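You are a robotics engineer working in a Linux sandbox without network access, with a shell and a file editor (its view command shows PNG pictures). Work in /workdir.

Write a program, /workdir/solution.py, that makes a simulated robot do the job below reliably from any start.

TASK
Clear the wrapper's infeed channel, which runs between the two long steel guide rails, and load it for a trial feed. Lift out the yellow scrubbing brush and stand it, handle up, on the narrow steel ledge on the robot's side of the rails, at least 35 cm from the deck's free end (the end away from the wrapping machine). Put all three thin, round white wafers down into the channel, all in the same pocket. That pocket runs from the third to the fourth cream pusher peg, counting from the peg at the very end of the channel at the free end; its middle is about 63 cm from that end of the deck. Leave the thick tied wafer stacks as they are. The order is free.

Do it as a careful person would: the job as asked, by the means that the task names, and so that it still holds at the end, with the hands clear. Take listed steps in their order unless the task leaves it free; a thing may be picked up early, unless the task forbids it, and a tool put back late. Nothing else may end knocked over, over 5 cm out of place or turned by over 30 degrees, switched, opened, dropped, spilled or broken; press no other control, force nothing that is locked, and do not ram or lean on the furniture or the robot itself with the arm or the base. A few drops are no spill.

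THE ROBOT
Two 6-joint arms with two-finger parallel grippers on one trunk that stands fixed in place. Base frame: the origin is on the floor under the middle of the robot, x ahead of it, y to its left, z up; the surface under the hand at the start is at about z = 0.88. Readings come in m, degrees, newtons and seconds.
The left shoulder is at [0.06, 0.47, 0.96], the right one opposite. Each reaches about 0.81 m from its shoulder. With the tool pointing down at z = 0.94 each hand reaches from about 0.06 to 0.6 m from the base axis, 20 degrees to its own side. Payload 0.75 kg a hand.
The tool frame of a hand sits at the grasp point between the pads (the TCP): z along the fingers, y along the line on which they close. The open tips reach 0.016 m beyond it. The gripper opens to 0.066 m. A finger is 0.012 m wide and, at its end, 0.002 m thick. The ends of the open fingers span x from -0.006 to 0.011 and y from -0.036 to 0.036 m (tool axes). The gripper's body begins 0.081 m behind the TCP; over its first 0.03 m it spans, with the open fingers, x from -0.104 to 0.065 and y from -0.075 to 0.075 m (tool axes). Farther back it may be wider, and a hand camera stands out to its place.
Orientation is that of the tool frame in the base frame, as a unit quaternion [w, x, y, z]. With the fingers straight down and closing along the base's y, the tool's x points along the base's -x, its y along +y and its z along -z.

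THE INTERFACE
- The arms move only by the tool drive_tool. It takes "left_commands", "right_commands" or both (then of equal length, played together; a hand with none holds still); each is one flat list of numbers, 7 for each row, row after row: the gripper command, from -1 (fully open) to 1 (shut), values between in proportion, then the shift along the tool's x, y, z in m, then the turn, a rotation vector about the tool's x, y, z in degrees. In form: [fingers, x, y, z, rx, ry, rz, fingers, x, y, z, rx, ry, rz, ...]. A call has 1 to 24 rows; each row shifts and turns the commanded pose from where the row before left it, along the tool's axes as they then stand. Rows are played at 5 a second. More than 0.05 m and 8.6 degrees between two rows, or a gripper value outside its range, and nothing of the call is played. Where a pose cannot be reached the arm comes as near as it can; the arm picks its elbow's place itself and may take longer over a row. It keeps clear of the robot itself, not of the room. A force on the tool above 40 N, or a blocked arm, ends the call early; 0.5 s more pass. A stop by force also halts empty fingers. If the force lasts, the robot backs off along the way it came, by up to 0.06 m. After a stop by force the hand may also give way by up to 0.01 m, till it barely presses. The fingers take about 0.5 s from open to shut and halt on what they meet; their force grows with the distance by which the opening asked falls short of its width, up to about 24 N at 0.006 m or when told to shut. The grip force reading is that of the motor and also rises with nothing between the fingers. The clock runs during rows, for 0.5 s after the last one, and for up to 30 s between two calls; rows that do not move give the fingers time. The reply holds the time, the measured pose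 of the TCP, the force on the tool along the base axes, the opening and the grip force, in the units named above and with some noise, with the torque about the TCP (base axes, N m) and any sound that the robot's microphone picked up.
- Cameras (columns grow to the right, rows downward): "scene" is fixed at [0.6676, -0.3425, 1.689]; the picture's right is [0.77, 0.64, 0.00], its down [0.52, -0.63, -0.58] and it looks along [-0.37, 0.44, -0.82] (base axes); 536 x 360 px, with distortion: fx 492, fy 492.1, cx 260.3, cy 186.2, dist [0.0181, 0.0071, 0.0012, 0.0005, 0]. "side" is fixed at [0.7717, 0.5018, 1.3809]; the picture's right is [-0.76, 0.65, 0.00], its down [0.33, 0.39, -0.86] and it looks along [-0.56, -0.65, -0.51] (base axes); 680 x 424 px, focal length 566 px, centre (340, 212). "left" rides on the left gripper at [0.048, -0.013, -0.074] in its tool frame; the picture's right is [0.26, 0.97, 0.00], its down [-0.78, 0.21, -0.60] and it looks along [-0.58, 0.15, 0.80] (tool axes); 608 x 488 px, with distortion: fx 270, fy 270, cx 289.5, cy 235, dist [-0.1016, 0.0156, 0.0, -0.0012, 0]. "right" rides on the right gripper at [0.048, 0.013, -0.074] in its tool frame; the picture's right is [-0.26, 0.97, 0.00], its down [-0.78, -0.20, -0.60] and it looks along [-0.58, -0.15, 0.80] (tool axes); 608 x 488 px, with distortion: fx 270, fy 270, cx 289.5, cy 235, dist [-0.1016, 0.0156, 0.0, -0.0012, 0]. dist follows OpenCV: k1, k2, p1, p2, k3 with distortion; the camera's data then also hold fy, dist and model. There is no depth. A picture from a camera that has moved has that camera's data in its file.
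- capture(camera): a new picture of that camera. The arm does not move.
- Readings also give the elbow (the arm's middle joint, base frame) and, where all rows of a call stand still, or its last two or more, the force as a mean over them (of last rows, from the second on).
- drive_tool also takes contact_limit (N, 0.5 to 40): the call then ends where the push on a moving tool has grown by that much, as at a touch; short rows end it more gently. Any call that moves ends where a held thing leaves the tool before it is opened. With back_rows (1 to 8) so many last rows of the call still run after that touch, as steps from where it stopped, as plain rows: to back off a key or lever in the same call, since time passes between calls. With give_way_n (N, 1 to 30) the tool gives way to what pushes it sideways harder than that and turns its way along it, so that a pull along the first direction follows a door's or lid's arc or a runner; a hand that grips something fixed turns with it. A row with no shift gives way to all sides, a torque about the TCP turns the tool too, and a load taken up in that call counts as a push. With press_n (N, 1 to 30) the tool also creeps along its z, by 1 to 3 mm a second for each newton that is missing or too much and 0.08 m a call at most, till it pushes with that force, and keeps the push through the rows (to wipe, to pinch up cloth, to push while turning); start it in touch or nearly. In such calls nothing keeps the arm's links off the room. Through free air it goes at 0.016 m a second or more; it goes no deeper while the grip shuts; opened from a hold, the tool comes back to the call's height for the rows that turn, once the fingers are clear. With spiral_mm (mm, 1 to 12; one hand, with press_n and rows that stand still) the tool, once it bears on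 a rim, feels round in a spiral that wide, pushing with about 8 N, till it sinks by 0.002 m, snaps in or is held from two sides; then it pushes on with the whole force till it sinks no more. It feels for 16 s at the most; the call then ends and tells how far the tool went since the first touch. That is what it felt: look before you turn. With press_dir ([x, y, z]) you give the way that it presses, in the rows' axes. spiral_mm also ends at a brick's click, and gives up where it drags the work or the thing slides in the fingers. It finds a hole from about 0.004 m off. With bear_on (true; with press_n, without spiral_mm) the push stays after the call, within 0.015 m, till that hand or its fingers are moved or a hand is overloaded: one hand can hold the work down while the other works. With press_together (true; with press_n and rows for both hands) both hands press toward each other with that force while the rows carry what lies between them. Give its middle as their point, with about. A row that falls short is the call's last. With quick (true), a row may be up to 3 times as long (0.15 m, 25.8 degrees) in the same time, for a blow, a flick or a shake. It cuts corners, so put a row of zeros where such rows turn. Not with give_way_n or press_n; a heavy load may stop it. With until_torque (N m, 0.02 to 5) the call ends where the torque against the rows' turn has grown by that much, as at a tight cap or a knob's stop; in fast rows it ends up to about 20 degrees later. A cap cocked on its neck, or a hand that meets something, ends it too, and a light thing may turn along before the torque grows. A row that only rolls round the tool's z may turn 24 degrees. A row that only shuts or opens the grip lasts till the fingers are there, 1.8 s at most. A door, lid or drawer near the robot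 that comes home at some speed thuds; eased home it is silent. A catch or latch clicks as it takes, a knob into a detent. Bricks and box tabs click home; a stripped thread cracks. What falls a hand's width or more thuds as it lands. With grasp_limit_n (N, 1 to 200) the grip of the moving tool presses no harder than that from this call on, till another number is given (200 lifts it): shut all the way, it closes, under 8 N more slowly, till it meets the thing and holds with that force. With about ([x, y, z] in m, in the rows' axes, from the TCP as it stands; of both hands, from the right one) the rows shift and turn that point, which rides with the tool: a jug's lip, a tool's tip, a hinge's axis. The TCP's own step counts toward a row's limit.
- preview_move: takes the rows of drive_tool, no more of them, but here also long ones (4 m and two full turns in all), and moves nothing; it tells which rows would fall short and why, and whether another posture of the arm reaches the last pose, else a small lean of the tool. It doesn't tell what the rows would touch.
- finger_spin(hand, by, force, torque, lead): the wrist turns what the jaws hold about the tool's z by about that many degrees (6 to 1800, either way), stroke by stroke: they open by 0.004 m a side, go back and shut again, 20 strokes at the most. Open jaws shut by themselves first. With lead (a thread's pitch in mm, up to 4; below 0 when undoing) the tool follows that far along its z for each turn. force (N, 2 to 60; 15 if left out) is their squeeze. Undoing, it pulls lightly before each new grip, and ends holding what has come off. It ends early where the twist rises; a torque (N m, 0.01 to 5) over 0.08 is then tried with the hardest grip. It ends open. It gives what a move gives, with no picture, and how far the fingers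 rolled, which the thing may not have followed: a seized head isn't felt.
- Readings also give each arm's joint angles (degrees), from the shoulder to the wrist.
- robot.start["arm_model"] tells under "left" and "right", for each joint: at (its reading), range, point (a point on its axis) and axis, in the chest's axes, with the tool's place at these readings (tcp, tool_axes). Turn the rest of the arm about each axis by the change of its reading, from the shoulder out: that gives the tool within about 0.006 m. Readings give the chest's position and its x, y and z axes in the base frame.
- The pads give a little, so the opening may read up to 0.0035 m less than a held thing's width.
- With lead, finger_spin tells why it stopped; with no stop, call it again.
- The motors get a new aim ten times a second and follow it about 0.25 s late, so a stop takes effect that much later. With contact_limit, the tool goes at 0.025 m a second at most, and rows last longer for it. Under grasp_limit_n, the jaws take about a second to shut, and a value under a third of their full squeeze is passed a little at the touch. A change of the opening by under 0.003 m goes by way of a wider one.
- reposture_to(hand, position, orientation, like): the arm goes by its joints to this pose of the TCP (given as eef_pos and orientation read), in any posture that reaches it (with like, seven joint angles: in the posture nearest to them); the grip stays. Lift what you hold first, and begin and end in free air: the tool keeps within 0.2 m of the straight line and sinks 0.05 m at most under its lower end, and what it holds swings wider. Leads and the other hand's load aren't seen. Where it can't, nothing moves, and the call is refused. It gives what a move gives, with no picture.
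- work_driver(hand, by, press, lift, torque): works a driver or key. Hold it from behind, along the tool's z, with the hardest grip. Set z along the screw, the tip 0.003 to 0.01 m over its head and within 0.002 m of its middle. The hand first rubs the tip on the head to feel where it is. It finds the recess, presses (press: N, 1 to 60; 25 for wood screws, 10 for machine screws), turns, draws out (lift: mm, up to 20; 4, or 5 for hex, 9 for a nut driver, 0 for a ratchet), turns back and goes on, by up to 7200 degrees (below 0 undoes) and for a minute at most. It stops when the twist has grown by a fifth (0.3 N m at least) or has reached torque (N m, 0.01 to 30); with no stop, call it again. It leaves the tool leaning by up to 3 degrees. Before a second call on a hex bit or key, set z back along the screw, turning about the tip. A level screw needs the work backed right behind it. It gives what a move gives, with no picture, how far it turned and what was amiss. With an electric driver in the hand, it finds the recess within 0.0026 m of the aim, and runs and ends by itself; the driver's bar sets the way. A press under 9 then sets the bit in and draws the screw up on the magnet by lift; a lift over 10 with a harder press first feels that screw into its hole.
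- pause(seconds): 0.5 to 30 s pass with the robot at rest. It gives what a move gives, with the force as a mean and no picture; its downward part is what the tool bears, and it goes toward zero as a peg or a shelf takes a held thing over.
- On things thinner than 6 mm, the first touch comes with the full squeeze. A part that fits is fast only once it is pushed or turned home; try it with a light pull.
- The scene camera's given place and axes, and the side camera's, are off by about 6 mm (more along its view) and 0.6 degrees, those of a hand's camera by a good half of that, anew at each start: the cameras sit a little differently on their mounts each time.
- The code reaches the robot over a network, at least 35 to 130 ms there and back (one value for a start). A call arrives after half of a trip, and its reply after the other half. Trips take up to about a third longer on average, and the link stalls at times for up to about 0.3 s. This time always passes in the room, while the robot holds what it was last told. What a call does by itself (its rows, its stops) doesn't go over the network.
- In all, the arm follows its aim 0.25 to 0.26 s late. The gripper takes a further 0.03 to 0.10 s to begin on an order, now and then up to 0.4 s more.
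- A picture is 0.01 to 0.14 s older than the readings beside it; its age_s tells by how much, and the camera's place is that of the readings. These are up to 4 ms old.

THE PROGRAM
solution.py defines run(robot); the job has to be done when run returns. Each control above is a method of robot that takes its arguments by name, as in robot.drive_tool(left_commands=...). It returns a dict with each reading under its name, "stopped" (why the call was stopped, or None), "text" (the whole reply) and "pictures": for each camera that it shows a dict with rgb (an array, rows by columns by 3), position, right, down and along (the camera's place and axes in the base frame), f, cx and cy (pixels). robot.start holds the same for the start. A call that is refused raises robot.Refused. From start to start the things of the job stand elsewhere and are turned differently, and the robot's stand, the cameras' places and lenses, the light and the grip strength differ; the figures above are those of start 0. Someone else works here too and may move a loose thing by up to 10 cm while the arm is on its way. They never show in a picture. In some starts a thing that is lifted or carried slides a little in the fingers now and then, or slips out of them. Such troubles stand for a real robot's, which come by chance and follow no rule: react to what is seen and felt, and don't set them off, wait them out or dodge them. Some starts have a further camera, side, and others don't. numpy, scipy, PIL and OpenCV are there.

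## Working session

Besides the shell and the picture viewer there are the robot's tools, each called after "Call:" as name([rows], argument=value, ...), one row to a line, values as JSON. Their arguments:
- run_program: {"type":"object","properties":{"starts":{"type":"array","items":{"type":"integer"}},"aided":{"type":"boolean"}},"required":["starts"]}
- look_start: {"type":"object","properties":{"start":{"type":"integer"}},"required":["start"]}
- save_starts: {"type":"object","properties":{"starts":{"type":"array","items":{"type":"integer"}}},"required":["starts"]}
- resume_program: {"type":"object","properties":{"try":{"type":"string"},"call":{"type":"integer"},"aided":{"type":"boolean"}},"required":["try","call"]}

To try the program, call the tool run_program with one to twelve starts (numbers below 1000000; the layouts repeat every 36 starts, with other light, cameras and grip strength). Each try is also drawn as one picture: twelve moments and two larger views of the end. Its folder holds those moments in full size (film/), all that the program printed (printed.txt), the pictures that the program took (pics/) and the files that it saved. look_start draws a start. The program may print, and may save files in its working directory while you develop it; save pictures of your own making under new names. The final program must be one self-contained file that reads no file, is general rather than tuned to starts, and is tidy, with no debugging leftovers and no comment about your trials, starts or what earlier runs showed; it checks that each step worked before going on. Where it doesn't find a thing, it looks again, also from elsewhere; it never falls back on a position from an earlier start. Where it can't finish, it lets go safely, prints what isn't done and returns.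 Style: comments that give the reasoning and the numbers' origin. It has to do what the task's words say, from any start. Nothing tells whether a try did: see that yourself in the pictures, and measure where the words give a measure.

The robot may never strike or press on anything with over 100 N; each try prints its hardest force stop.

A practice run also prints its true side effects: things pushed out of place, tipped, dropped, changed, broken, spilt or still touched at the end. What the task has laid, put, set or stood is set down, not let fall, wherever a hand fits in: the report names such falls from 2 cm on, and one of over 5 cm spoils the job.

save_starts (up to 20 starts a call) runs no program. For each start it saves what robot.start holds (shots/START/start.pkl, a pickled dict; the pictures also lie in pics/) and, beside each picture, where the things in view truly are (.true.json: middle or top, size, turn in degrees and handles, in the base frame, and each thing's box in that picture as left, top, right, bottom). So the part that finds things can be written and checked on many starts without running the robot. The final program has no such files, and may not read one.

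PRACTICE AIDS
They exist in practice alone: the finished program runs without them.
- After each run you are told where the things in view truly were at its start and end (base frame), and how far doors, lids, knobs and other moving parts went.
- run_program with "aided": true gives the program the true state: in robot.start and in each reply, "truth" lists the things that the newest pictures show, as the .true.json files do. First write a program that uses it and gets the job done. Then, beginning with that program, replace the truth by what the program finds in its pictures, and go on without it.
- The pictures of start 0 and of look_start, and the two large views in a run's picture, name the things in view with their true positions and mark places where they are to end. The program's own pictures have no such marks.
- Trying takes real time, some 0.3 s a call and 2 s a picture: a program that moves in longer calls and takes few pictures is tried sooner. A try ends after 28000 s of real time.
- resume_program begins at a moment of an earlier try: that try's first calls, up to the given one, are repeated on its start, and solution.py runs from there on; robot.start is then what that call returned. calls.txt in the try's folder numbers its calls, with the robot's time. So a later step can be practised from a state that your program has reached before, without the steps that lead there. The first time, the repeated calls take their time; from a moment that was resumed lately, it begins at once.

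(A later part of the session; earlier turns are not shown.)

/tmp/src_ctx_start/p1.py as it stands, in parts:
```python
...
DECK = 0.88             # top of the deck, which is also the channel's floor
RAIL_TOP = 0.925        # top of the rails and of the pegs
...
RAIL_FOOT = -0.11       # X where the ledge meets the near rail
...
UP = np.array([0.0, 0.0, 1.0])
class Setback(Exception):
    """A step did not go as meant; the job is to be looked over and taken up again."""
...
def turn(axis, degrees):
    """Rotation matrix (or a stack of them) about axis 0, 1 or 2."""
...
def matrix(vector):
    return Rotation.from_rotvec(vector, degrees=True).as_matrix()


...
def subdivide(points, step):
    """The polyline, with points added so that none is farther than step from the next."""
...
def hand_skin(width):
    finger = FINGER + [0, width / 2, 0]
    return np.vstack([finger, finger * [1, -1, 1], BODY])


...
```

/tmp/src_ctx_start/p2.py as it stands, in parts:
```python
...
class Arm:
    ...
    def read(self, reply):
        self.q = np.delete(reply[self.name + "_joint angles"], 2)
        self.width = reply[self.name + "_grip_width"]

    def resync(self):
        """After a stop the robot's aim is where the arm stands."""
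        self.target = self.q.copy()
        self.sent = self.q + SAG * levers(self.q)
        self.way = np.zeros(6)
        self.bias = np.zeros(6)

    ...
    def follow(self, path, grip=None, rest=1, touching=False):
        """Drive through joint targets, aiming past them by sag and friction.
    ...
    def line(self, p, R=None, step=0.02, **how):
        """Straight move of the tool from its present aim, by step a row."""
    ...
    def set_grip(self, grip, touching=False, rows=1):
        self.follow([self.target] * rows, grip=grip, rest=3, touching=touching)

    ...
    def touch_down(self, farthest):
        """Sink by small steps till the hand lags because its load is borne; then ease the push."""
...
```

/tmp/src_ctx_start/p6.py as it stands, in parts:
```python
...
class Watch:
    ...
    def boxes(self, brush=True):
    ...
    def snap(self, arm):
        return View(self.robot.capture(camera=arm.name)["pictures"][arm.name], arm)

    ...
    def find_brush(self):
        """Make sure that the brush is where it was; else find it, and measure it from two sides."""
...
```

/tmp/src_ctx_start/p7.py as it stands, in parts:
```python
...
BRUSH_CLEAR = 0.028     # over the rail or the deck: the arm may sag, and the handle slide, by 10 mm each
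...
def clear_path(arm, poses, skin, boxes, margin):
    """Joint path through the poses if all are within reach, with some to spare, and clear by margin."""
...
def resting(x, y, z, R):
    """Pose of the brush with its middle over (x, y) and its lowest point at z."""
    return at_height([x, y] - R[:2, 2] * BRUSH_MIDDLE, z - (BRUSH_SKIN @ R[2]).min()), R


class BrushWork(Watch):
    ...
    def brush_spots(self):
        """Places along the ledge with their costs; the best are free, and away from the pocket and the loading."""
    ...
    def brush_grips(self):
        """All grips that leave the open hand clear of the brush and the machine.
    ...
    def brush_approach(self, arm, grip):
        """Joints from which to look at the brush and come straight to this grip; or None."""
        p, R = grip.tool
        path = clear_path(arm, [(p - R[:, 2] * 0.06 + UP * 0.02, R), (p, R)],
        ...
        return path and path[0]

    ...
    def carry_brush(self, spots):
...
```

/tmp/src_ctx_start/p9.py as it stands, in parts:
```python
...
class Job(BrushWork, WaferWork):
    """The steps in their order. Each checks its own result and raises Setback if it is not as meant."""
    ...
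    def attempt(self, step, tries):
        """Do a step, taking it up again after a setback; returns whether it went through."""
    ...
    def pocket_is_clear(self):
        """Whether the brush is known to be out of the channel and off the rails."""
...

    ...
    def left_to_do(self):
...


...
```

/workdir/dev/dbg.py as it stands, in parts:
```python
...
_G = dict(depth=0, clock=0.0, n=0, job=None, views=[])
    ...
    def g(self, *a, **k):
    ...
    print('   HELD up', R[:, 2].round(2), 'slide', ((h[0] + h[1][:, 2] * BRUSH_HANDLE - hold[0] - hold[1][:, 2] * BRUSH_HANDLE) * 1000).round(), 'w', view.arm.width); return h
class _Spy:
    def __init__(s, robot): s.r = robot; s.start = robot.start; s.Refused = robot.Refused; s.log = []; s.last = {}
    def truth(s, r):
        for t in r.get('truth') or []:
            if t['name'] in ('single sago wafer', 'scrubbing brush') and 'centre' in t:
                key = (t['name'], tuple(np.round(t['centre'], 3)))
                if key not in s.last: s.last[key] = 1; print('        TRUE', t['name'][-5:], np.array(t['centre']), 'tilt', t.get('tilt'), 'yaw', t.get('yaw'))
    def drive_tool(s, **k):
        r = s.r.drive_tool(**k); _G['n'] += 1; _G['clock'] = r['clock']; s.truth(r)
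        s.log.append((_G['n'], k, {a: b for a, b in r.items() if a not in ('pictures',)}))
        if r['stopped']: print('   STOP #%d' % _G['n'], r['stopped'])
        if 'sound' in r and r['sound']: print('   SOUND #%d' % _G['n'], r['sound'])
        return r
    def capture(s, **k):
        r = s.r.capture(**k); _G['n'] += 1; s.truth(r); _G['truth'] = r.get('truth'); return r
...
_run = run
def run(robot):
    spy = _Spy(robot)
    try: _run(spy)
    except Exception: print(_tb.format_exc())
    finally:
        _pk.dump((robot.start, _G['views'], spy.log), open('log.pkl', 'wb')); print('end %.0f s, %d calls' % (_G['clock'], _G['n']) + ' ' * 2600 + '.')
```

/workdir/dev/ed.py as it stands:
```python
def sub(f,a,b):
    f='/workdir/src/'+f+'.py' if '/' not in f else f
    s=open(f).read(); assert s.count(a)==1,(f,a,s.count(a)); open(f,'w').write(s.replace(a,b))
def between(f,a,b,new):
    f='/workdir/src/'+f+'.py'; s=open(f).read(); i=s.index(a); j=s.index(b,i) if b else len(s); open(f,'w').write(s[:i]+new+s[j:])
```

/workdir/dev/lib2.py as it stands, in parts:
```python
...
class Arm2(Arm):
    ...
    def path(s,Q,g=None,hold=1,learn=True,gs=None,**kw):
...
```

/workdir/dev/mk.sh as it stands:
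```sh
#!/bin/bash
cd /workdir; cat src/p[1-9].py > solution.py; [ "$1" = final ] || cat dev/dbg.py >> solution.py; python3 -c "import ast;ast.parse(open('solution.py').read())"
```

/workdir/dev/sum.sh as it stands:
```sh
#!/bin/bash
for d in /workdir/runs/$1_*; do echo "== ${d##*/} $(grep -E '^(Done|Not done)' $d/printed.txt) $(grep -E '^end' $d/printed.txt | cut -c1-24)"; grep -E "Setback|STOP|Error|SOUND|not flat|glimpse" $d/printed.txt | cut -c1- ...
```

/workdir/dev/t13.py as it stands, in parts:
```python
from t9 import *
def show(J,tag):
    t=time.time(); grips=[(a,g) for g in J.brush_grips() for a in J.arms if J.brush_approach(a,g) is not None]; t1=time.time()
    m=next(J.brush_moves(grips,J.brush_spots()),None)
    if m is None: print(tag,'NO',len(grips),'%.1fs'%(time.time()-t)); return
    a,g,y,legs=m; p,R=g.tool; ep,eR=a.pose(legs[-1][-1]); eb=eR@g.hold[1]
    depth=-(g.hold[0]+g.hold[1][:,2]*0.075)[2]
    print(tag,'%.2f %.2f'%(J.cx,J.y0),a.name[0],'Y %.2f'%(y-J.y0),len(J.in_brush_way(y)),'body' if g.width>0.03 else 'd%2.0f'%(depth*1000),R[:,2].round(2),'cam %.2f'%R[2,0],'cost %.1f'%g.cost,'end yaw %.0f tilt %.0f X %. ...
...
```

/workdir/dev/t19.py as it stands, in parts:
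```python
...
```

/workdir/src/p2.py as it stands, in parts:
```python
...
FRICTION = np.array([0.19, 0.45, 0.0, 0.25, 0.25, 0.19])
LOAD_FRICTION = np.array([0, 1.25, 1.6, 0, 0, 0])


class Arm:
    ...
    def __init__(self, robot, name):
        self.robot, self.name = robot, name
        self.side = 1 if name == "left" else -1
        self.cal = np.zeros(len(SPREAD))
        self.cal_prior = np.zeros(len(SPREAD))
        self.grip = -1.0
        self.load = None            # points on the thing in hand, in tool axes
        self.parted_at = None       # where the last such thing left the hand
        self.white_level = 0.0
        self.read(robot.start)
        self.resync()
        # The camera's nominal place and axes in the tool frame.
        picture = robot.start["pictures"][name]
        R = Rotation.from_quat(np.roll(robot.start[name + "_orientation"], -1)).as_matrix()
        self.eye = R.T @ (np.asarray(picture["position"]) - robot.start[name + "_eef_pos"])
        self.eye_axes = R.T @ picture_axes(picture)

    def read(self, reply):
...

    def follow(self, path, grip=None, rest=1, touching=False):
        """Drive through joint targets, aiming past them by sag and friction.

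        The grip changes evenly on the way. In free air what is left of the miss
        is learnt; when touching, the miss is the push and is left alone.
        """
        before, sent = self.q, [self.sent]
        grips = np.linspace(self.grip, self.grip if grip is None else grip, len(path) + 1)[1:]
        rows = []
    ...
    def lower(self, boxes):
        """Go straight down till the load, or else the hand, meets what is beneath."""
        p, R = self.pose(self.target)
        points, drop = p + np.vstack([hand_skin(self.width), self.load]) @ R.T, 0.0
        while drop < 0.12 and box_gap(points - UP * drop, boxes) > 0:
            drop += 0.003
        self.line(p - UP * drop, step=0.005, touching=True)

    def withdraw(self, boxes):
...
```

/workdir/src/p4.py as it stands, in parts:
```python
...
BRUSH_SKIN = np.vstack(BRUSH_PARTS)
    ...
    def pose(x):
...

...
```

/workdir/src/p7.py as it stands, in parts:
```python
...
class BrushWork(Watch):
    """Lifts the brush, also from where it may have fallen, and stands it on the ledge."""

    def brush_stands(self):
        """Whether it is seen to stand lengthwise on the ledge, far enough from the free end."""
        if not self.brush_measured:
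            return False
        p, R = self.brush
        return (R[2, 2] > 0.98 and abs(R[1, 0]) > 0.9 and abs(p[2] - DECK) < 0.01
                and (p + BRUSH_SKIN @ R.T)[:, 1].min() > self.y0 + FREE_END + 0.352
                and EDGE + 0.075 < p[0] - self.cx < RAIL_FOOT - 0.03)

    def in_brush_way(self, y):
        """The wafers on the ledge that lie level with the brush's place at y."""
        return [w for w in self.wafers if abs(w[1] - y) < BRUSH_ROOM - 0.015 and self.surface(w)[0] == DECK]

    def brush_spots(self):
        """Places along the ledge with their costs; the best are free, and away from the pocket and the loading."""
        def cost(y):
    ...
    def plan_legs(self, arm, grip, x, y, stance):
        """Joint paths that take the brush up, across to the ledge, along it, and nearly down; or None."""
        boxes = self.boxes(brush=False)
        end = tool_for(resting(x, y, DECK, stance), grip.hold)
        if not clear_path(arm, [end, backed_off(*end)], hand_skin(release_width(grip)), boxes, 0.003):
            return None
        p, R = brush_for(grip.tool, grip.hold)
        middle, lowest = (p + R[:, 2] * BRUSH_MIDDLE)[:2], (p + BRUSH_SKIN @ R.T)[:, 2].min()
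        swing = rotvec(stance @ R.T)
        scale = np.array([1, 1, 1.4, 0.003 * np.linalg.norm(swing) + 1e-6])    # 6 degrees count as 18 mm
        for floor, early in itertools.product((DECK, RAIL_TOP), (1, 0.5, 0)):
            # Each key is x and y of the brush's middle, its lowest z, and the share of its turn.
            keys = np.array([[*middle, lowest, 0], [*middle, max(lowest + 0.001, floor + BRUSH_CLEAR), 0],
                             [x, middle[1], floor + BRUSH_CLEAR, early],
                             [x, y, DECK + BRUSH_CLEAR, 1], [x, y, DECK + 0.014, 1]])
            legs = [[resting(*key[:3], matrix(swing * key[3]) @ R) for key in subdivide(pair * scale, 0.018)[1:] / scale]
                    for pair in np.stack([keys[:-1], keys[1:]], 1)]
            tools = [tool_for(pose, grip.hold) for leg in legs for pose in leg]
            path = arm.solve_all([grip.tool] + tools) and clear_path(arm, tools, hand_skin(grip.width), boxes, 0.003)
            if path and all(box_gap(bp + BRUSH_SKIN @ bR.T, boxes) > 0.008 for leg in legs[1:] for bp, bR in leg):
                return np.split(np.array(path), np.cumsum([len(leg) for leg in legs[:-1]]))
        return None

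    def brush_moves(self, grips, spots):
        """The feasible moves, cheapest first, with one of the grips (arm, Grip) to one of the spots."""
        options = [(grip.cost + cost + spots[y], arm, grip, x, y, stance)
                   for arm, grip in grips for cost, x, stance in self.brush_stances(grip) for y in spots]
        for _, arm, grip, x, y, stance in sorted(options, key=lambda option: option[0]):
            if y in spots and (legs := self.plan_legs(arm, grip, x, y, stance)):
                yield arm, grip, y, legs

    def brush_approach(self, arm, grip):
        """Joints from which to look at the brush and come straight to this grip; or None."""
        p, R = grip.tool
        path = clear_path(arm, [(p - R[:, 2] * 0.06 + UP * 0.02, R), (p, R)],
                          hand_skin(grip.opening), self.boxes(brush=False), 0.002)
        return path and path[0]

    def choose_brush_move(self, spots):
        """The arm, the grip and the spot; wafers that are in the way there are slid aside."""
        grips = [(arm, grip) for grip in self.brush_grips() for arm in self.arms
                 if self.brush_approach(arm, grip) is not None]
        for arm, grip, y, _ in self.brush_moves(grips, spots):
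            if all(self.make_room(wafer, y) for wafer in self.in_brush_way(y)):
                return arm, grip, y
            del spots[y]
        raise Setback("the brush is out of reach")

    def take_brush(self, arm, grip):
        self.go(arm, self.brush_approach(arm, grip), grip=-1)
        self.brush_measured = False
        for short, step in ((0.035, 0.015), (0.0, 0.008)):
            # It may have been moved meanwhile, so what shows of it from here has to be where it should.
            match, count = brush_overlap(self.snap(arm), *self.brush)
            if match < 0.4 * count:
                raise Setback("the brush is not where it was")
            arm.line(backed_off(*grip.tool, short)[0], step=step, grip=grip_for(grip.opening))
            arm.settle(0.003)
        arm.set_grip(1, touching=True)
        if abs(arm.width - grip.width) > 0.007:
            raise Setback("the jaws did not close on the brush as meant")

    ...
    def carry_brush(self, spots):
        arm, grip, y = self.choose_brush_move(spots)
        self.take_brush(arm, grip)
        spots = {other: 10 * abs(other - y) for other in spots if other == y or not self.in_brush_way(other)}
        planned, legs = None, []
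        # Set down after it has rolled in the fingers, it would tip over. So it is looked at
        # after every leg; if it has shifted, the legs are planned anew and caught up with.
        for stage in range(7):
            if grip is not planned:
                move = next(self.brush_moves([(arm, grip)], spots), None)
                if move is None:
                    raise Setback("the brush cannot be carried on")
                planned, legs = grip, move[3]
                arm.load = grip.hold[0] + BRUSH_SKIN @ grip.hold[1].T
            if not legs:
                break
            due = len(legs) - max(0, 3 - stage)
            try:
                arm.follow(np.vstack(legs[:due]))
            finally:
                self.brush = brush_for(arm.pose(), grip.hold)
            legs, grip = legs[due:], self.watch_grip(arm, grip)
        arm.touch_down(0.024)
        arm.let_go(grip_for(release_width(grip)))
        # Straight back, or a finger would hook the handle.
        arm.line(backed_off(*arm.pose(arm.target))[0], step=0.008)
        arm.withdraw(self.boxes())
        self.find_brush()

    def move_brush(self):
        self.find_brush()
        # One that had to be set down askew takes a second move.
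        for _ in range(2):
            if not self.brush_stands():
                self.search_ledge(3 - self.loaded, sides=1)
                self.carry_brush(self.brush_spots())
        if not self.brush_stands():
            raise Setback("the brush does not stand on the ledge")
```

```bash
cd /workdir && python3 - <<'P'
import sys; sys.path.insert(0,'dev')
from ed import *
# --- p2
sub('p2','''    def follow(self, path, grip=None, rest=1, touching=False):''','''    def follow(self, path, grip=None, rest=1, touching=False, retries=2):''')
sub('p2','''                self.resync()
                raise Setback(f"the {self.name} arm {reply['stopped']}")
''','''                self.resync()
                # In a stretched arm the joints' friction alone may read as the 40 N that stop a move.
                if retries and not touching and self.q[2] < STRETCHED and "force" in reply["stopped"]:
                    nearest = np.abs(np.array(path) - self.q).max(axis=1).argmin()
                    return self.follow(path[nearest:], rest=rest, retries=retries - 1)
                raise Setback(f"the {self.name} arm {reply['stopped']}")
''')
sub('p2','''LOAD_FRICTION = np.array([0, 1.25, 1.6, 0, 0, 0])
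''','''LOAD_FRICTION = np.array([0, 1.25, 1.6, 0, 0, 0])
STRETCHED = 50      # with the elbow bent less than this, friction reads as 30 N or more
''')
sub('p2','''        self.line(p - UP * drop, step=0.005, touching=True)
''','''        self.line(p - UP * max(0.0, drop - 0.02), step=0.005, touching=True)
        self.touch_down(0.032)
''')
# --- p7
sub('p7','''    """Lifts the brush, also from where it may have fallen, and stands it on the ledge."""

    def brush_stands(self):
        """Whether it is seen to stand lengthwise on the ledge, far enough from the free end."""
        if not self.brush_measured:
''','''    """Lifts the brush, also from where it may have fallen, and stands it on the ledge."""

    def __init__(self, robot):
        super().__init__(robot)
        self.brush_set_down = False     # one that has slipped out is taken up again, however it has landed

    def brush_stands(self):
        """Whether it was set down, and is seen to stand lengthwise on the ledge, far enough from the free end."""
        if not (self.brush_set_down and self.brush_measured):
''')
between('p7','''            # Each key is x and y of the brush's middle''','''            tools = [tool_for''','''            # Each key is x and y of the brush's middle, its lowest z, and the share of its turn.
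            start, lifted = [*middle, lowest, 0], [*middle, max(lowest + 0.001, floor + BRUSH_CLEAR), 0]
            across = [x, middle[1], floor + BRUSH_CLEAR, early]
            # Should it slip out, it had better not be high; once it has its stance it fits beside the rail.
            low = [x, middle[1], DECK + BRUSH_CLEAR, 1] if early == 1 else across
            over, down = [x, y, DECK + BRUSH_CLEAR, 1], [x, y, DECK + 0.014, 1]
            legs = [[resting(*key[:3], matrix(swing * key[3]) @ R) for key in subdivide(keys * scale, 0.018)[1:] / scale]
                    for keys in map(np.array, ([start, lifted], [lifted, across, low], [low, over], [over, down]))]
''')
between('p7','''    def brush_approach(self''','''        for arm, grip, y, _ in self.brush_moves''','''    def brush_approach(self, arm, grip):
        """Joints from which to look at the brush, those at this grip and those with the brush lifted; or None."""
        (p, R), (bp, bR) = grip.tool, self.brush
        points = bp + BRUSH_SKIN @ bR.T
        floor = RAIL_TOP if points[:, 0].max() > self.cx + RAIL_FOOT else DECK
        poses = [(p - R[:, 2] * 0.06 + UP * 0.02, R), (p, R), (p + UP * (floor + BRUSH_CLEAR - points[:, 2].min()), R)]
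        return clear_path(arm, poses, hand_skin(grip.opening), self.boxes(brush=False), 0.002)

    def choose_brush_move(self, spots):
        """The arm, the grip and the spot; wafers that are in the way there are slid aside."""
        grips = [(arm, grip._replace(cost=grip.cost + max(0.0, STRETCHED - path[-1][2]) / 15))
                 for grip in self.brush_grips() for arm in self.arms if (path := self.brush_approach(arm, grip))]
''')
sub('p7','''self.brush_approach(arm, grip), grip=-1)
        self.brush_measured = False
''','''self.brush_approach(arm, grip)[0], grip=-1)
        self.brush_measured = False
''')
sub('p7','''        arm.set_grip(1, touching=True)
        if abs(arm.width - grip.width)''','''        self.brush_set_down = False
        arm.set_grip(1, touching=True)
        if abs(arm.width - grip.width)''')
sub('p7','''        arm.touch_down(0.024)
        arm.let_go''','''        arm.touch_down(0.024)
        self.brush_set_down = True
        arm.let_go''')
sub('dev/t13.py',"grips=[(a,g) for g in J.brush_grips() for a in J.arms if J.brush_approach(a,g) is not None]","grips=[(a,g._replace(cost=g.cost+max(0,50-p[-1][2])/15)) for g in J.brush_grips() for a in J.arms if (p:=J.brush_approach(a,g))]")
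P
cd dev; python3 t13.py 0 1 2 3 5 6 12 13 14 15 17 20 23 24 25 29 32 33 34 | cut -c1-170
```

```text
0 0.55 0.03 l Y 0.27 0 d12 [ 0.31 -0.64 -0.71] cam 0.58 cost 3.1 end yaw 90 tilt 0 X -0.166 q2 [46, 53, 98, 130] 25 0.3+0.2s
1 0.60 0.08 l Y 0.29 0 d12 [ 0.31 -0.64 -0.71] cam 0.58 cost 3.7 end yaw 90 tilt 0 X -0.166 q2 [36, 46, 98, 121] 12 0.2+0.2s
2 0.55 -0.02 r Y 0.19 0 d12 [ 0.2   0.77 -0.6 ] cam 0.73 cost 3.2 end yaw 90 tilt 0 X -0.166 q2 [50, 57, 41, 42] 25 0.3+0.2s
3 0.65 0.23 l Y 0.27 0 d12 [ 0.31 -0.64 -0.71] cam 0.58 cost 3.3 end yaw 90 tilt 0 X -0.166 q2 [43, 52, 102, 103] 20 0.3+0.2s
5 0.65 -0.17 r Y -0.17 1 d 8 [ 0.52  0.41 -0.75] cam 0.36 cost 3.7 end yaw 90 tilt 0 X -0.166 q2 [43, 52, 103, 116] 12 0.2+0.1s
6 0.55 -0.07 r Y -0.17 1 d16 [ 0.16  0.66 -0.73] cam 0.65 cost 1.8 end yaw 90 tilt 0 X -0.166 q2 [49, 56, 103, 121] 34 0.3+0.2s
12 0.60 -0.12 r Y -0.17 1 d16 [ 0.16  0.66 -0.73] cam 0.65 cost 2.8 end yaw 90 tilt 0 X -0.166 q2 [35, 45, 100, 113] 26 0.3+0.2s
13 0.60 -0.22 r Y -0.17 1 d12 [ 0.18  0.49 -0.85] cam 0.48 cost 1.8 end yaw 90 tilt 0 X -0.166 q2 [48, 56, 106, 112] 48 0.3+0.3s
14 0.55 0.03 l Y 0.43 0 d12 [ 0.31 -0.64 -0.71] cam 0.58 cost 3.1 end yaw 90 tilt 0 X -0.166 q2 [46, 53, 98, 127] 25 0.3+0.2s
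15 0.55 0.13 l Y 0.27 0 d16 [-0.   -0.67 -0.74] cam 0.67 cost 1.4 end yaw 90 tilt 0 X -0.166 q2 [47, 54, 104, 118] 46 0.3+0.3s
17 0.55 0.23 l Y 0.27 0 d16 [-0.   -0.26 -0.97] cam 0.26 cost 0.4 end yaw 90 tilt 0 X -0.166 q2 [42, 51, 102, 112] 74 0.4+0.3s
20 0.60 -0.07 r Y -0.17 0 d12 [ 0.31  0.64 -0.71] cam 0.58 cost 3.6 end yaw 90 tilt 0 X -0.166 q2 [39, 48, 99, 117] 13 0.2+0.1s
23 0.60 0.18 l Y 0.27 0 d16 [ 0.16 -0.66 -0.73] cam 0.65 cost 2.0 end yaw 90 tilt 0 X -0.166 q2 [46, 54, 105, 111] 36 0.3+0.2s
24 0.55 -0.07 r Y -0.17 0 d16 [ 0.01  0.67 -0.74] cam 0.67 cost 1.6 end yaw -90 tilt 0 X -0.166 q2 [43, 52, 100, 115] 40 0.3+0.2s
25 0.55 -0.17 r Y -0.17 1 d16 [ 0.    0.5  -0.87] cam 0.50 cost 0.7 end yaw 90 tilt 0 X -0.166 q2 [47, 55, 104, 116] 61 0.3+0.3s
29 0.55 -0.17 r Y 0.33 0 d12 [ 0.21  0.68 -0.71] cam 0.58 cost 2.9 end yaw 90 tilt 0 X -0.166 q2 [73, 79, 34, 36] 59 0.4+0.4s
32 0.65 0.13 l Y 0.27 0 d 8 [ 0.45 -0.6  -0.66] cam 0.50 cost 4.6 end yaw 90 tilt 0 X -0.166 q2 [38, 48, 101, 116] 4 0.2+0.1s
33 0.55 0.23 l Y 0.27 0 d16 [ 0.  0. -1.] cam 0.00 cost 0.5 end yaw 90 tilt 0 X -0.166 q2 [38, 48, 99, 113] 84 0.4+0.4s
34 0.70 0.28 l Y 0.27 0 d 8 [ 0.5  -0.43 -0.75] cam 0.36 cost 4.4 end yaw 90 tilt 0 X -0.166 q2 [33, 45, 97, 98] 6 0.2+0.1s
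```

```bash
cd /workdir && python3 - <<'P'
import sys; sys.path.insert(0,'dev')
from ed import *
sub('p7','''        options = [(grip.cost + cost + spots[y], arm, grip, x, y, stance)
''','''        # Far over on the other arm's side, an arm is too stretched to feel the brush touch down.
        options = [(grip.cost + cost + spots[y] + 15 * max(0.0, -y * arm.side - 0.05), arm, grip, x, y, stance)
''')
P
cd dev; python3 t13.py 2 29 14 9| cut -c1-170; python3 t19.py 0 5 17 34 | cut -c1-170
```

```text
2 0.55 -0.02 l Y 0.29 0 d12 [ 0.26 -0.76 -0.59] cam -0.69 cost 4.8 end yaw 90 tilt 0 X -0.166 q2 [34, 44, 89, 130] 25 0.3+0.3s
29 0.55 -0.17 r Y -0.17 2 d12 [ 0.16  0.28 -0.95] cam 0.25 cost 1.1 end yaw 90 tilt 0 X -0.166 q2 [50, 57, 105, 119] 59 0.4+0.3s
14 0.55 0.03 l Y 0.43 0 d12 [ 0.31 -0.64 -0.71] cam 0.58 cost 3.1 end yaw 90 tilt 0 X -0.166 q2 [46, 53, 98, 127] 25 0.3+0.2s
9 0.65 0.23 l Y 0.27 0 d12 [ 0.31 -0.64 -0.71] cam 0.58 cost 3.3 end yaw 90 tilt 0 X -0.166 q2 [43, 52, 102, 103] 20 0.3+0.2s
0 chan_far  NO 0 0.7s
0 chan_near 0.55 0.03 l Y 0.27 0 d-4 [-0.   -0.67 -0.74] cam 0.67 cost 5.8 end yaw 90 tilt 12 X -0.165 q2 [41, 41, 69, 98] 4 0.7+0.2s
0 rail      0.55 0.03 l Y 0.27 0 d16 [-0.   -0.67 -0.74] cam 0.67 cost 1.2 end yaw 90 tilt 0 X -0.166 q2 [53, 58, 88, 118] 77 0.4+0.4s
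0 railside  NO 12 2.0s
0 lie_far   0.55 0.03 l Y 0.17 0 body [-0.27 -0.26 -0.93] cam -0.25 cost 1.8 end yaw 90 tilt 24 X -0.227 q2 [50, 58, 110, 144] 20 0.3+0.3s
0 lie_near  0.55 0.03 l Y 0.23 0 d-8 [ 0.31 -0.   -0.95] cam 0.00 cost 6.0 end yaw -90 tilt 0 X -0.166 q2 [73, 37, 96, 143] 46 0.4+0.3s
0 lie_far2  0.55 0.03 l Y 0.23 0 body [-0.28  0.   -0.96] cam -0.00 cost 1.5 end yaw 90 tilt 24 X -0.227 q2 [95, 100, 134, 146] 26 0.3+0.5s
0 lie_near2 0.55 0.03 l Y 0.23 0 d-8 [ 0.31 -0.   -0.95] cam 0.00 cost 6.0 end yaw -90 tilt 0 X -0.166 q2 [128, 117, 120, 143] 44 0.3+0.3s
0 lean      0.55 0.03 l Y 0.27 0 d12 [ 0.56 -0.   -0.83] cam 0.00 cost 2.0 end yaw 90 tilt 0 X -0.166 q2 [60, 38, 45, 93] 102 0.4+0.4s
5 chan_far  NO 0 0.7s
5 chan_near 0.65 -0.17 r Y -0.17 0 d-4 [ 0.    0.79 -0.62] cam -0.79 cost 7.1 end yaw 90 tilt 12 X -0.165 q2 [32, 34, 69, 75] 1 0.7+0.1s
5 rail      0.65 -0.17 r Y -0.17 0 d16 [ 0.    0.67 -0.74] cam 0.67 cost 1.6 end yaw 90 tilt 0 X -0.166 q2 [43, 51, 86, 95] 41 0.3+0.2s
5 railside  NO 6 1.2s
5 lie_far   0.65 -0.17 r Y -0.13 0 body [-0.02  0.   -1.  ] cam 0.00 cost 2.5 end yaw 90 tilt 24 X -0.227 q2 [60, 68, 123, 143] 13 0.3+0.2s
5 lie_near  0.65 -0.17 r Y -0.17 0 d-8 [ 0.31 -0.   -0.95] cam 0.00 cost 6.0 end yaw -108 tilt 0 X -0.190 q2 [92, 68, 107, 136] 36 0.3+0.4s
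5 lie_far2  0.65 -0.17 r Y -0.17 0 body [-0.27 -0.26 -0.93] cam 0.25 cost 1.8 end yaw 90 tilt 24 X -0.227 q2 [68, 76, 140, 140] 26 0.3+0.2s
5 lie_near2 0.65 -0.17 r Y -0.17 0 d-8 [ 0.31 -0.   -0.95] cam 0.00 cost 6.0 end yaw -108 tilt 0 X -0.190 q2 [116, 104, 136, 136] 48 0.3+0.5s
5 lean      0.65 -0.17 r Y -0.17 0 d12 [ 0.56 -0.   -0.83] cam 0.00 cost 2.0 end yaw 90 tilt 0 X -0.166 q2 [79, 60, 62, 69] 74 0.4+0.4s
17 chan_far  0.55 0.23 l Y 0.37 0 d-4 [ 0.2  -0.25 -0.95] cam 0.25 cost 4.0 end yaw 90 tilt 0 X -0.166 q2 [41, 51, 100, 144] 21 0.7+0.2s
17 chan_near 0.55 0.23 l Y 0.15 0 d-8 [-0.   -0.26 -0.97] cam 0.26 cost 3.4 end yaw -90 tilt 0 X -0.166 q2 [59, 45, 121, 144] 25 0.7+0.6s
17 rail      0.55 0.23 l Y 0.27 0 d16 [ 0.  0. -1.] cam 0.00 cost -0.3 end yaw 90 tilt 0 X -0.166 q2 [63, 67, 95, 113] 100 0.4+0.4s
17 railside  0.55 0.23 l Y 0.43 0 body [-0.27 -0.26 -0.93] cam 0.25 cost 1.8 end yaw 90 tilt 24 X -0.227 q2 [62, 68, 102, 141] 22 0.2+0.6s
17 lie_far   0.55 0.23 l Y 0.43 0 body [-0.27 -0.26 -0.93] cam 0.25 cost 1.8 end yaw 90 tilt 24 X -0.227 q2 [88, 91, 102, 141] 23 0.3+0.5s
17 lie_near  0.55 0.23 l Y 0.39 0 d-8 [ 0.31 -0.   -0.95] cam 0.00 cost 6.0 end yaw -108 tilt 0 X -0.190 q2 [118, 118, 120, 145] 42 0.3+0.9s
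17 lie_far2  0.55 0.23 l Y 0.41 0 body [-0.27 -0.26 -0.93] cam 0.25 cost 1.8 end yaw 90 tilt 24 X -0.227 q2 [104, 109, 142, 144] 26 0.3+0.5s
17 lie_near2 0.55 0.23 l Y 0.39 0 d-8 [ 0.31 -0.   -0.95] cam 0.00 cost 6.0 end yaw -108 tilt 0 X -0.190 q2 [139, 132, 135, 145] 47 0.3+0.9s
17 lean      0.55 0.23 l Y 0.27 0 d 8 [ 0.21 -0.   -0.98] cam 0.00 cost 1.5 end yaw 90 tilt 0 X -0.166 q2 [91, 78, 80, 88] 106 0.4+0.5s
34 chan_far  NO 0 0.7s
34 chan_near NO 0 0.7s
34 rail      0.70 0.28 l Y 0.27 0 d12 [ 0.27 -0.48 -0.83] cam 0.46 cost 1.9 end yaw 90 tilt 0 X -0.166 q2 [50, 57, 83, 84] 38 0.3+0.2s
34 railside  NO 1 0.4s
34 lie_far   0.70 0.28 l Y 0.27 0 body [-0.27 -0.26 -0.93] cam 0.25 cost 1.8 end yaw 90 tilt 24 X -0.227 q2 [52, 59, 77, 138] 15 0.3+0.5s
34 lie_near  0.70 0.28 l Y 0.13 0 d-8 [ 0.31 -0.   -0.95] cam 0.00 cost 6.0 end yaw -90 tilt 0 X -0.166 q2 [98, 89, 126, 137] 42 0.3+1.2s
34 lie_far2  0.70 0.28 l Y 0.35 0 body [-0.28  0.   -0.96] cam 0.00 cost 1.5 end yaw 90 tilt 24 X -0.227 q2 [57, 64, 81, 136] 22 0.3+0.7s
34 lie_near2 0.70 0.28 l Y 0.13 0 d-8 [ 0.31 -0.   -0.95] cam 0.00 cost 6.0 end yaw -90 tilt 0 X -0.166 q2 [109, 108, 120, 137] 48 0.4+1.2s
34 lean      0.70 0.28 l Y 0.27 0 d12 [ 0.56 -0.   -0.83] cam 0.00 cost 2.0 end yaw 90 tilt 0 X -0.166 q2 [84, 65, 51, 52] 78 0.4+0.3s
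```

```bash
cd /workdir && python3 - <<'P'
import sys; sys.path.insert(0,'dev')
from ed import *
sub('p7','''    def move_brush(self):
''','''    def shift_brush(self):
        """Stand the brush elsewhere, since it may hide a wafer or bar its way."""
        self.find_brush()
        self.carry_brush({y: cost for y, cost in self.brush_spots().items() if abs(y - self.brush[0][1]) > 0.2})

    def move_brush(self):
''')
between('p9','def run(robot):',None,'''def run(robot):
    job = Job(robot)
    if job.attempt(job.survey, 3):
        for round_ in range(3):
            if round_ == 1 and job.loaded < 3 and job.brush_stands():
                job.attempt(job.shift_brush, 1)
            if not job.brush_stands():
                job.attempt(job.move_brush, 4)
            for _ in range(6):
                if job.loaded == 3 or not job.pocket_is_clear() or not job.attempt(job.load_wafer, 4):
                    break
            if job.attempt(job.review, 2) and not job.left_to_do():
                break
    job.attempt(job.park, 3)
    left = job.left_to_do()
    print("Not done: " + "; ".join(left) + "." if left else "Done.")
''')
sub('dev/dbg.py',"class _Spy:",'''_lay = Job.lay
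def _dlay(self, held):
    arm = self.loader; self.snap(arm); p, R = arm.pose(); d = _G.get('d')
    W = [np.array(t['centre']) for t in _G.get('truth') or [] if t['name'] == 'single sago wafer' and 'centre' in t]
    if W:
        w = min(W, key=lambda w: np.linalg.norm(w - p)); print('   WHELD', (((w - p) @ R - [0, 0, held]) * 1000).round(), 'w', arm.width, self.lay_pose)
    return _lay(self, held)
Job.lay = _dlay
class _Spy:''')
s=open('/workdir/dev/sum.sh').read().replace('not flat|glimpse','not flat|glimpse|WHELD'); open('/workdir/dev/sum.sh','w').write(s)
P
dev/mk.sh
```

```text
(no output)
```

Call:
run_program(starts=[5,8,29,32,34,41,44,65], aided=true)

```text
start 5: the program ran to its end; ended at 443 s after 269 calls; force stops 0; side effects: none; picture: runs/021_start5/film.png
truly, at the start (base frame, m): scrubbing brush middle [0.653, -0.167, 0.922], turned 88.0 degrees; rear ledge top [0.455, 0.12, 0.88], turned 90.0 degrees; single sago wafer middle [0.483, 0.068, 0.882], turned -151.0 degrees; single sago wafer middle [0.472, -0.088, 0.882], turned -81.0 degrees; single sago wafer middle [0.485, -0.219, 0.882], turned -2.0 degrees; chain pusher middle [0.65, -0.28, 0.882], slid to -0.0 (shut -0.104, open 0.004); fanned tied wafer stack middle [0.65, 0.204, 0.916], turned 90.0 degrees; chain pusher middle [0.65, 0.15, 0.882], slid to -0.0 (shut -0.104, open 0.004); chain pusher middle [0.65, -0.065, 0.882], slid to -0.0 (shut -0.104, open 0.004)
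truly, at the end (base frame, m): scrubbing brush middle [0.486, -0.345, 0.922], turned 90.0 degrees; rear ledge top [0.455, 0.12, 0.88], turned 90.0 degrees; single sago wafer middle [0.653, -0.132, 0.891], turned -86.0 degrees; tail feed pocket top [0.65, -0.173, 0.88], turned 90.0 degrees; single sago wafer middle [0.652, -0.128, 0.887], turned -16.0 degrees; single sago wafer middle [0.653, -0.134, 0.882], turned 64.0 degrees; medium tied wafer stack middle [0.45, 0.5, 0.917], turned 90.0 degrees; long tied wafer stack middle [0.45, 0.65, 0.917], turned 90.0 degrees; long tied wafer stack middle [0.65, 0.417, 0.916], turned 90.0 degrees
truly, parts that move: chain pusher slides from -104 (shut) to 4 (open) mm: -0 at the start, -0 to -0 on the way, -0 at the end; sliding guide rail slides from 0 (shut) to 30 (open) mm: 0 at the start, 0 to 0 on the way, 0 at the end; chain carrier slides from -675 (shut) to 1438 (open) mm: 0 at the start, 0 to 0 on the way, 0 at the end; chain carrier slides from -578 (shut) to 1534 (open) mm: 0 at the start, 0 to 0 on the way, 0 at the end; chain pusher slides from -95 (shut) to 13 (open) mm: -0 at the start, -0 to -0 on the way, -0 at the end; chain carrier slides from -793 (shut) to 1320 (open) mm: 0 at the start, 0 to 0 on the way, 0 at the end; chain carrier slides from -363 (shut) to 1749 (open) mm: 0 at the start, 0 to 0 on the way, 0 at the end; chain pusher slides from -4 (shut) to 104 (open) mm: -0 at the start, -0 to -0 on the way, -0 at the end
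                                                                                                                                                                                                                                                                                                                                                                                                                                                                                                                                                                                                                                                                                                                                                                                                                                                                                                                                                                                                                                                                                                                                                                                                                                                                                                                                                                                                                                                                                                                                                                                                                                                                                                                                                                                                                                                                                                                                                                                                                                                                                                                                                                                                                                                                                                                                                                                                                                                                                                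                                                                                                  .

start 8: the program ran to its end; ended at 459 s after 289 calls; force stops 0; side effects: none; picture: runs/021_start8/film.png
truly, at the start (base frame, m): scrubbing brush middle [0.55, -0.078, 0.922], turned 90.0 degrees; rear ledge top [0.355, 0.22, 0.88], turned 90.0 degrees; single sago wafer middle [0.34, 0.154, 0.882], turned -144.0 degrees; tail feed pocket top [0.55, -0.073, 0.88], turned 90.0 degrees; single sago wafer middle [0.375, -0.045, 0.882], turned -28.0 degrees; single sago wafer middle [0.375, -0.175, 0.882], turned -69.0 degrees; chain pusher middle [0.55, -0.18, 0.882], slid to -0.0 (shut -0.104, open 0.004); chain pusher middle [0.55, 0.035, 0.882], slid to -0.0 (shut -0.104, open 0.004); chain pusher middle [0.55, -0.395, 0.882], slid to -0.0 (shut -0.104, open 0.004); chain pusher middle [0.55, 0.25, 0.882], slid to -0.0 (shut -0.104, open 0.004); fanned tied wafer stack middle [0.55, 0.304, 0.916], turned 90.0 degrees
truly, at the end (base frame, m): scrubbing brush middle [0.387, -0.238, 0.922], turned 90.0 degrees; rear ledge top [0.355, 0.22, 0.88], turned 90.0 degrees; single sago wafer middle [0.546, -0.029, 0.891], turned -63.0 degrees; tail feed pocket top [0.55, -0.073, 0.88], turned 90.0 degrees; single sago wafer middle [0.55, -0.031, 0.887], turned 53.0 degrees; single sago wafer middle [0.547, -0.03, 0.882], turned 7.0 degrees; medium tied wafer stack middle [0.35, 0.6, 0.917], turned 90.0 degrees; long tied wafer stack middle [0.55, 0.517, 0.916], turned 90.0 degrees; chain pusher middle [0.55, 0.465, 0.882], slid to -0.0 (shut -0.104, open 0.004); chain pusher middle [0.55, -0.395, 0.882], slid to -0.0 (shut -0.104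, open 0.004); fanned tied wafer stack middle [0.55, 0.304, 0.916], turned 90.0 degrees; long tied wafer stack middle [0.35, 0.75, 0.917], turned 90.0 degrees; chain pusher middle [0.55, -0.609, 0.873], slid to -0.0 (shut -0.095, open 0.013)
truly, parts that move: chain pusher slides from -104 (shut) to 4 (open) mm: -0 at the start, -0 to -0 on the way, -0 at the end; chain pusher slides from -95 (shut) to 13 (open) mm: -0 at the start, -0 to -0 on the way, -0 at the end; sliding guide rail slides from 0 (shut) to 30 (open) mm: 0 at the start, 0 to 0 on the way, 0 at the end; tail clamp knob turns from 0 (shut) to 180 (open) degrees: 0 at the start, 0 to 0 on the way, 0 at the end; chain carrier slides from -363 (shut) to 1749 (open) mm: 0 at the start, 0 to 0 on the way, 0 at the end; chain carrier slides from -460 (shut) to 1653 (open) mm: 0 at the start, 0 to 0 on the way, 0 at the end; chain carrier slides from -31 (shut) to 2082 (open) mm: 0 at the start, 0 to 0 on the way, 0 at the end; chain carrier slides from -244 (shut) to 1868 (open) mm: 0 at the start, 0 to 0 on the way, 0 at the end
                                                                                                                                                                                                                                                                                                                                                                                                                                                                                                                                                                                                                                                                                                                                                                                                                                                                                                                                                                                                                                                                                                                                                                                                                                                                                                                                      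                                                                                                                                                                                                                                                                                                                                                                                                                                                                                                                                                                                                                                                                                                                                                                                                                                                                                                                                                                                                                                                                                                                                                                                                                                                            .

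start 29: the program ran to its end; ended at 423 s after 260 calls; force stops 0; side effects: none; picture: runs/021_start29/film.png
truly, at the start (base frame, m): scrubbing brush middle [0.552, -0.187, 0.922], turned 99.0 degrees; rear ledge top [0.355, 0.12, 0.88], turned 90.0 degrees; single sago wafer middle [0.369, 0.009, 0.882], turned 163.0 degrees; single sago wafer middle [0.391, -0.311, 0.882], turned 122.0 degrees; single sago wafer middle [0.333, -0.437, 0.882], turned -118.0 degrees; medium tied wafer stack middle [0.35, 0.5, 0.917], turned 90.0 degrees; long tied wafer stack middle [0.55, 0.417, 0.916], turned 90.0 degrees; long tied wafer stack middle [0.35, 0.65, 0.917], turned 90.0 degrees; chain pusher middle [0.55, 0.365, 0.882], slid to -0.0 (shut -0.104, open 0.004); chain pusher middle [0.55, 0.58, 0.882], slid to -0.0 (shut -0.104, open 0.004); chain pusher middle [0.55, -0.28, 0.882], slid to -0.0 (shut -0.104, open 0.004); chain pusher middle [0.55, -0.495, 0.882], slid to -0.0 (shut -0.104, open 0.004); short tied wafer stack middle [0.55, 0.68, 0.916], turned 90.0 degrees; fanned tied wafer stack middle [0.55, 0.204, 0.916], turned 90.0 degrees; wafer crumb middle [0.452, -0.038, 0.926], turned 95.0 degrees; long tied wafer stack middle [0.74, 0.42, 0.917], turned 98.0 degrees
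truly, at the end (base frame, m): scrubbing brush middle [0.376, -0.342, 0.922], turned 90.0 degrees; rear ledge top [0.355, 0.12, 0.88], turned 90.0 degrees; single sago wafer middle [0.55, -0.133, 0.891], turned -118.0 degrees; tail feed pocket top [0.55, -0.173, 0.88], turned 90.0 degrees; single sago wafer middle [0.547, -0.138, 0.882], turned -159.0 degrees; single sago wafer middle [0.552, -0.116, 0.887], turned -40.0 degrees; medium tied wafer stack middle [0.35, 0.5, 0.917], turned 90.0 degrees; long tied wafer stack middle [0.35, 0.65, 0.917], turned 90.0 degrees; long tied wafer stack middle [0.55, 0.417, 0.916], turned 90.0 degrees; chain pusher middle [0.55, -0.495, 0.882], slid to -0.0 (shut -0.104, open 0.004); chain pusher middle [0.55, 0.365, 0.882], slid to -0.0 (shut -0.104, open 0.004); chain pusher middle [0.55, 0.58, 0.882], slid to -0.0 (shut -0.104, open 0.004); short tied wafer stack middle [0.55, 0.68, 0.916], turned 90.0 degrees; chain pusher middle [0.55, -0.28, 0.882], slid to -0.0 (shut -0.104, open 0.004)
truly, parts that move: chain pusher slides from -104 (shut) to 4 (open) mm: -0 at the start, -0 to -0 on the way, -0 at the end; sliding guide rail slides from 0 (shut) to 30 (open) mm: 0 at the start, 0 to 0 on the way, 0 at the end; chain pusher slides from -95 (shut) to 13 (open) mm: -0 at the start, -0 to -0 on the way, -0 at the end; tail clamp knob turns from 0 (shut) to 180 (open) degrees: 0 at the start, 0 to 0 on the way, 0 at the end; chain carrier slides from -460 (shut) to 1653 (open) mm: 0 at the start, 0 to 0 on the way, 0 at the end; chain carrier slides from -363 (shut) to 1749 (open) mm: 0 at the start, 0 to 0 on the way, 0 at the end; chain carrier slides from -244 (shut) to 1868 (open) mm: 0 at the start, 0 to 0 on the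 way, 0 at the end; chain carrier slides from -148 (shut) to 1965 (open) mm: 0 at the start, 0 to 0 on the way, 0 at the end
                                                                                                                                                                                                                                                                                                                                                                                                                                                                                                                                                                                                                                                                                                                                                                                                                                                                                                                                                                                                                                                                                                                                                                                                                                                                                                                                                                                                                                                                                                                                                                                                                                                                                                                                                                                                                                                                                                                                                                                                                                                                                                                                                                                                                                                                                                                                                                   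                                                                                                                                                                                                                               .

start 32: the program ran to its end; ended at 408 s after 243 calls; force stops 0; side effects: none; picture: runs/021_start32/film.png
truly, at the start (base frame, m): scrubbing brush middle [0.65, 0.122, 0.922], turned 90.0 degrees; rear ledge top [0.455, 0.42, 0.88], turned 90.0 degrees; single sago wafer middle [0.444, 0.203, 0.882], turned 101.0 degrees; tail feed pocket top [0.65, 0.127, 0.88], turned 90.0 degrees; single sago wafer middle [0.403, -0.028, 0.882], turned -88.0 degrees; single sago wafer middle [0.5, -0.078, 0.882], turned 102.0 degrees; chain pusher middle [0.65, 0.235, 0.882], slid to -0.0 (shut -0.104, open 0.004); chain pusher middle [0.65, 0.02, 0.882], slid to -0.0 (shut -0.104, open 0.004)
truly, at the end (base frame, m): scrubbing brush middle [0.484, 0.392, 0.922], turned 89.0 degrees; rear ledge top [0.455, 0.42, 0.88], turned 90.0 degrees; single sago wafer middle [0.653, 0.089, 0.882], turned 39.0 degrees; tail feed pocket top [0.65, 0.127, 0.88], turned 90.0 degrees; single sago wafer middle [0.653, 0.081, 0.887], turned -151.0 degrees; single sago wafer middle [0.653, 0.089, 0.891], turned 36.0 degrees; fanned tied wafer stack middle [0.65, 0.504, 0.916], turned 90.0 degrees
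truly, parts that move: chain pusher slides from -104 (shut) to 4 (open) mm: -0 at the start, -0 to -0 on the way, -0 at the end; sliding guide rail slides from 0 (shut) to 30 (open) mm: 0 at the start, 0 to 0 on the way, 0 at the end; chain carrier slides from -890 (shut) to 1223 (open) mm: 0 at the start, 0 to 0 on the way, 0 at the end; chain carrier slides from -793 (shut) to 1320 (open) mm: 0 at the start, 0 to 0 on the way, 0 at the end; chain carrier slides from -675 (shut) to 1438 (open) mm: 0 at the start, 0 to 0 on the way, 0 at the end; chain carrier slides from -578 (shut) to 1534 (open) mm: 0 at the start, 0 to 0 on the way, 0 at the end; chain carrier slides from -460 (shut) to 1653 (open) mm: 0 at the start, 0 to 0 on the way, 0 at the end; chain pusher slides from -95 (shut) to 13 (open) mm: -0 at the start, -0 to -0 on the way, -0 at the end
                                                                                                                                                                                                                                                                                                                                                                                                                                                                                                                                                                                                                                                                                                                                                                                                                                                                                                                                                                                                                                                                                                                                                                                                                                                                                                                                                                                                                                                                                                                                                                                         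                                                                                                                                                                                                                                                                                                                                                                                                                                                                                                                                                                                                                                                                                                                                                                                                                                                                                                                                                                                                         .

start 34: the program ran to its end; ended at 421 s after 258 calls; force stops 0; side effects: none; picture: runs/021_start34/film.png
truly, at the start (base frame, m): scrubbing brush middle [0.7, 0.272, 0.922], turned 90.0 degrees; rear ledge top [0.505, 0.57, 0.88], turned 90.0 degrees; single sago wafer middle [0.46, 0.301, 0.882], turned -97.0 degrees; single sago wafer middle [0.542, 0.053, 0.882], turned 87.0 degrees; single sago wafer middle [0.472, -0.057, 0.882], turned 119.0 degrees; chain pusher middle [0.7, 0.17, 0.882], slid to -0.0 (shut -0.104, open 0.004); chain pusher middle [0.7, 0.385, 0.882], slid to -0.0 (shut -0.104, open 0.004)
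truly, at the end (base frame, m): scrubbing brush middle [0.535, 0.548, 0.922], turned 91.0 degrees; rear ledge top [0.505, 0.57, 0.88], turned 90.0 degrees; single sago wafer middle [0.702, 0.234, 0.891], turned -114.0 degrees; tail feed pocket top [0.7, 0.277, 0.88], turned 90.0 degrees; single sago wafer middle [0.702, 0.253, 0.882], turned 44.0 degrees; single sago wafer middle [0.696, 0.253, 0.887], turned 73.0 degrees
truly, parts that move: chain pusher slides from -104 (shut) to 4 (open) mm: -0 at the start, -0 to -0 on the way, -0 at the end; chain carrier slides from -675 (shut) to 1438 (open) mm: 0 at the start, 0 to 0 on the way, 0 at the end; chain carrier slides from -578 (shut) to 1534 (open) mm: 0 at the start, 0 to 0 on the way, 0 at the end; sliding guide rail slides from 0 (shut) to 30 (open) mm: 0 at the start, 0 to 0 on the way, 0 at the end; chain carrier slides from -460 (shut) to 1653 (open) mm: 0 at the start, 0 to 0 on the way, 0 at the end; chain carrier slides from -363 (shut) to 1749 (open) mm: 0 at the start, 0 to 0 on the way, 0 at the end; chain pusher slides from -4 (shut) to 104 (open) mm: -0 at the start, -0 to -0 on the way, -0 at the end; chain carrier slides from -244 (shut) to 1868 (open) mm: 0 at the start, 0 to 0 on the way, 0 at the end
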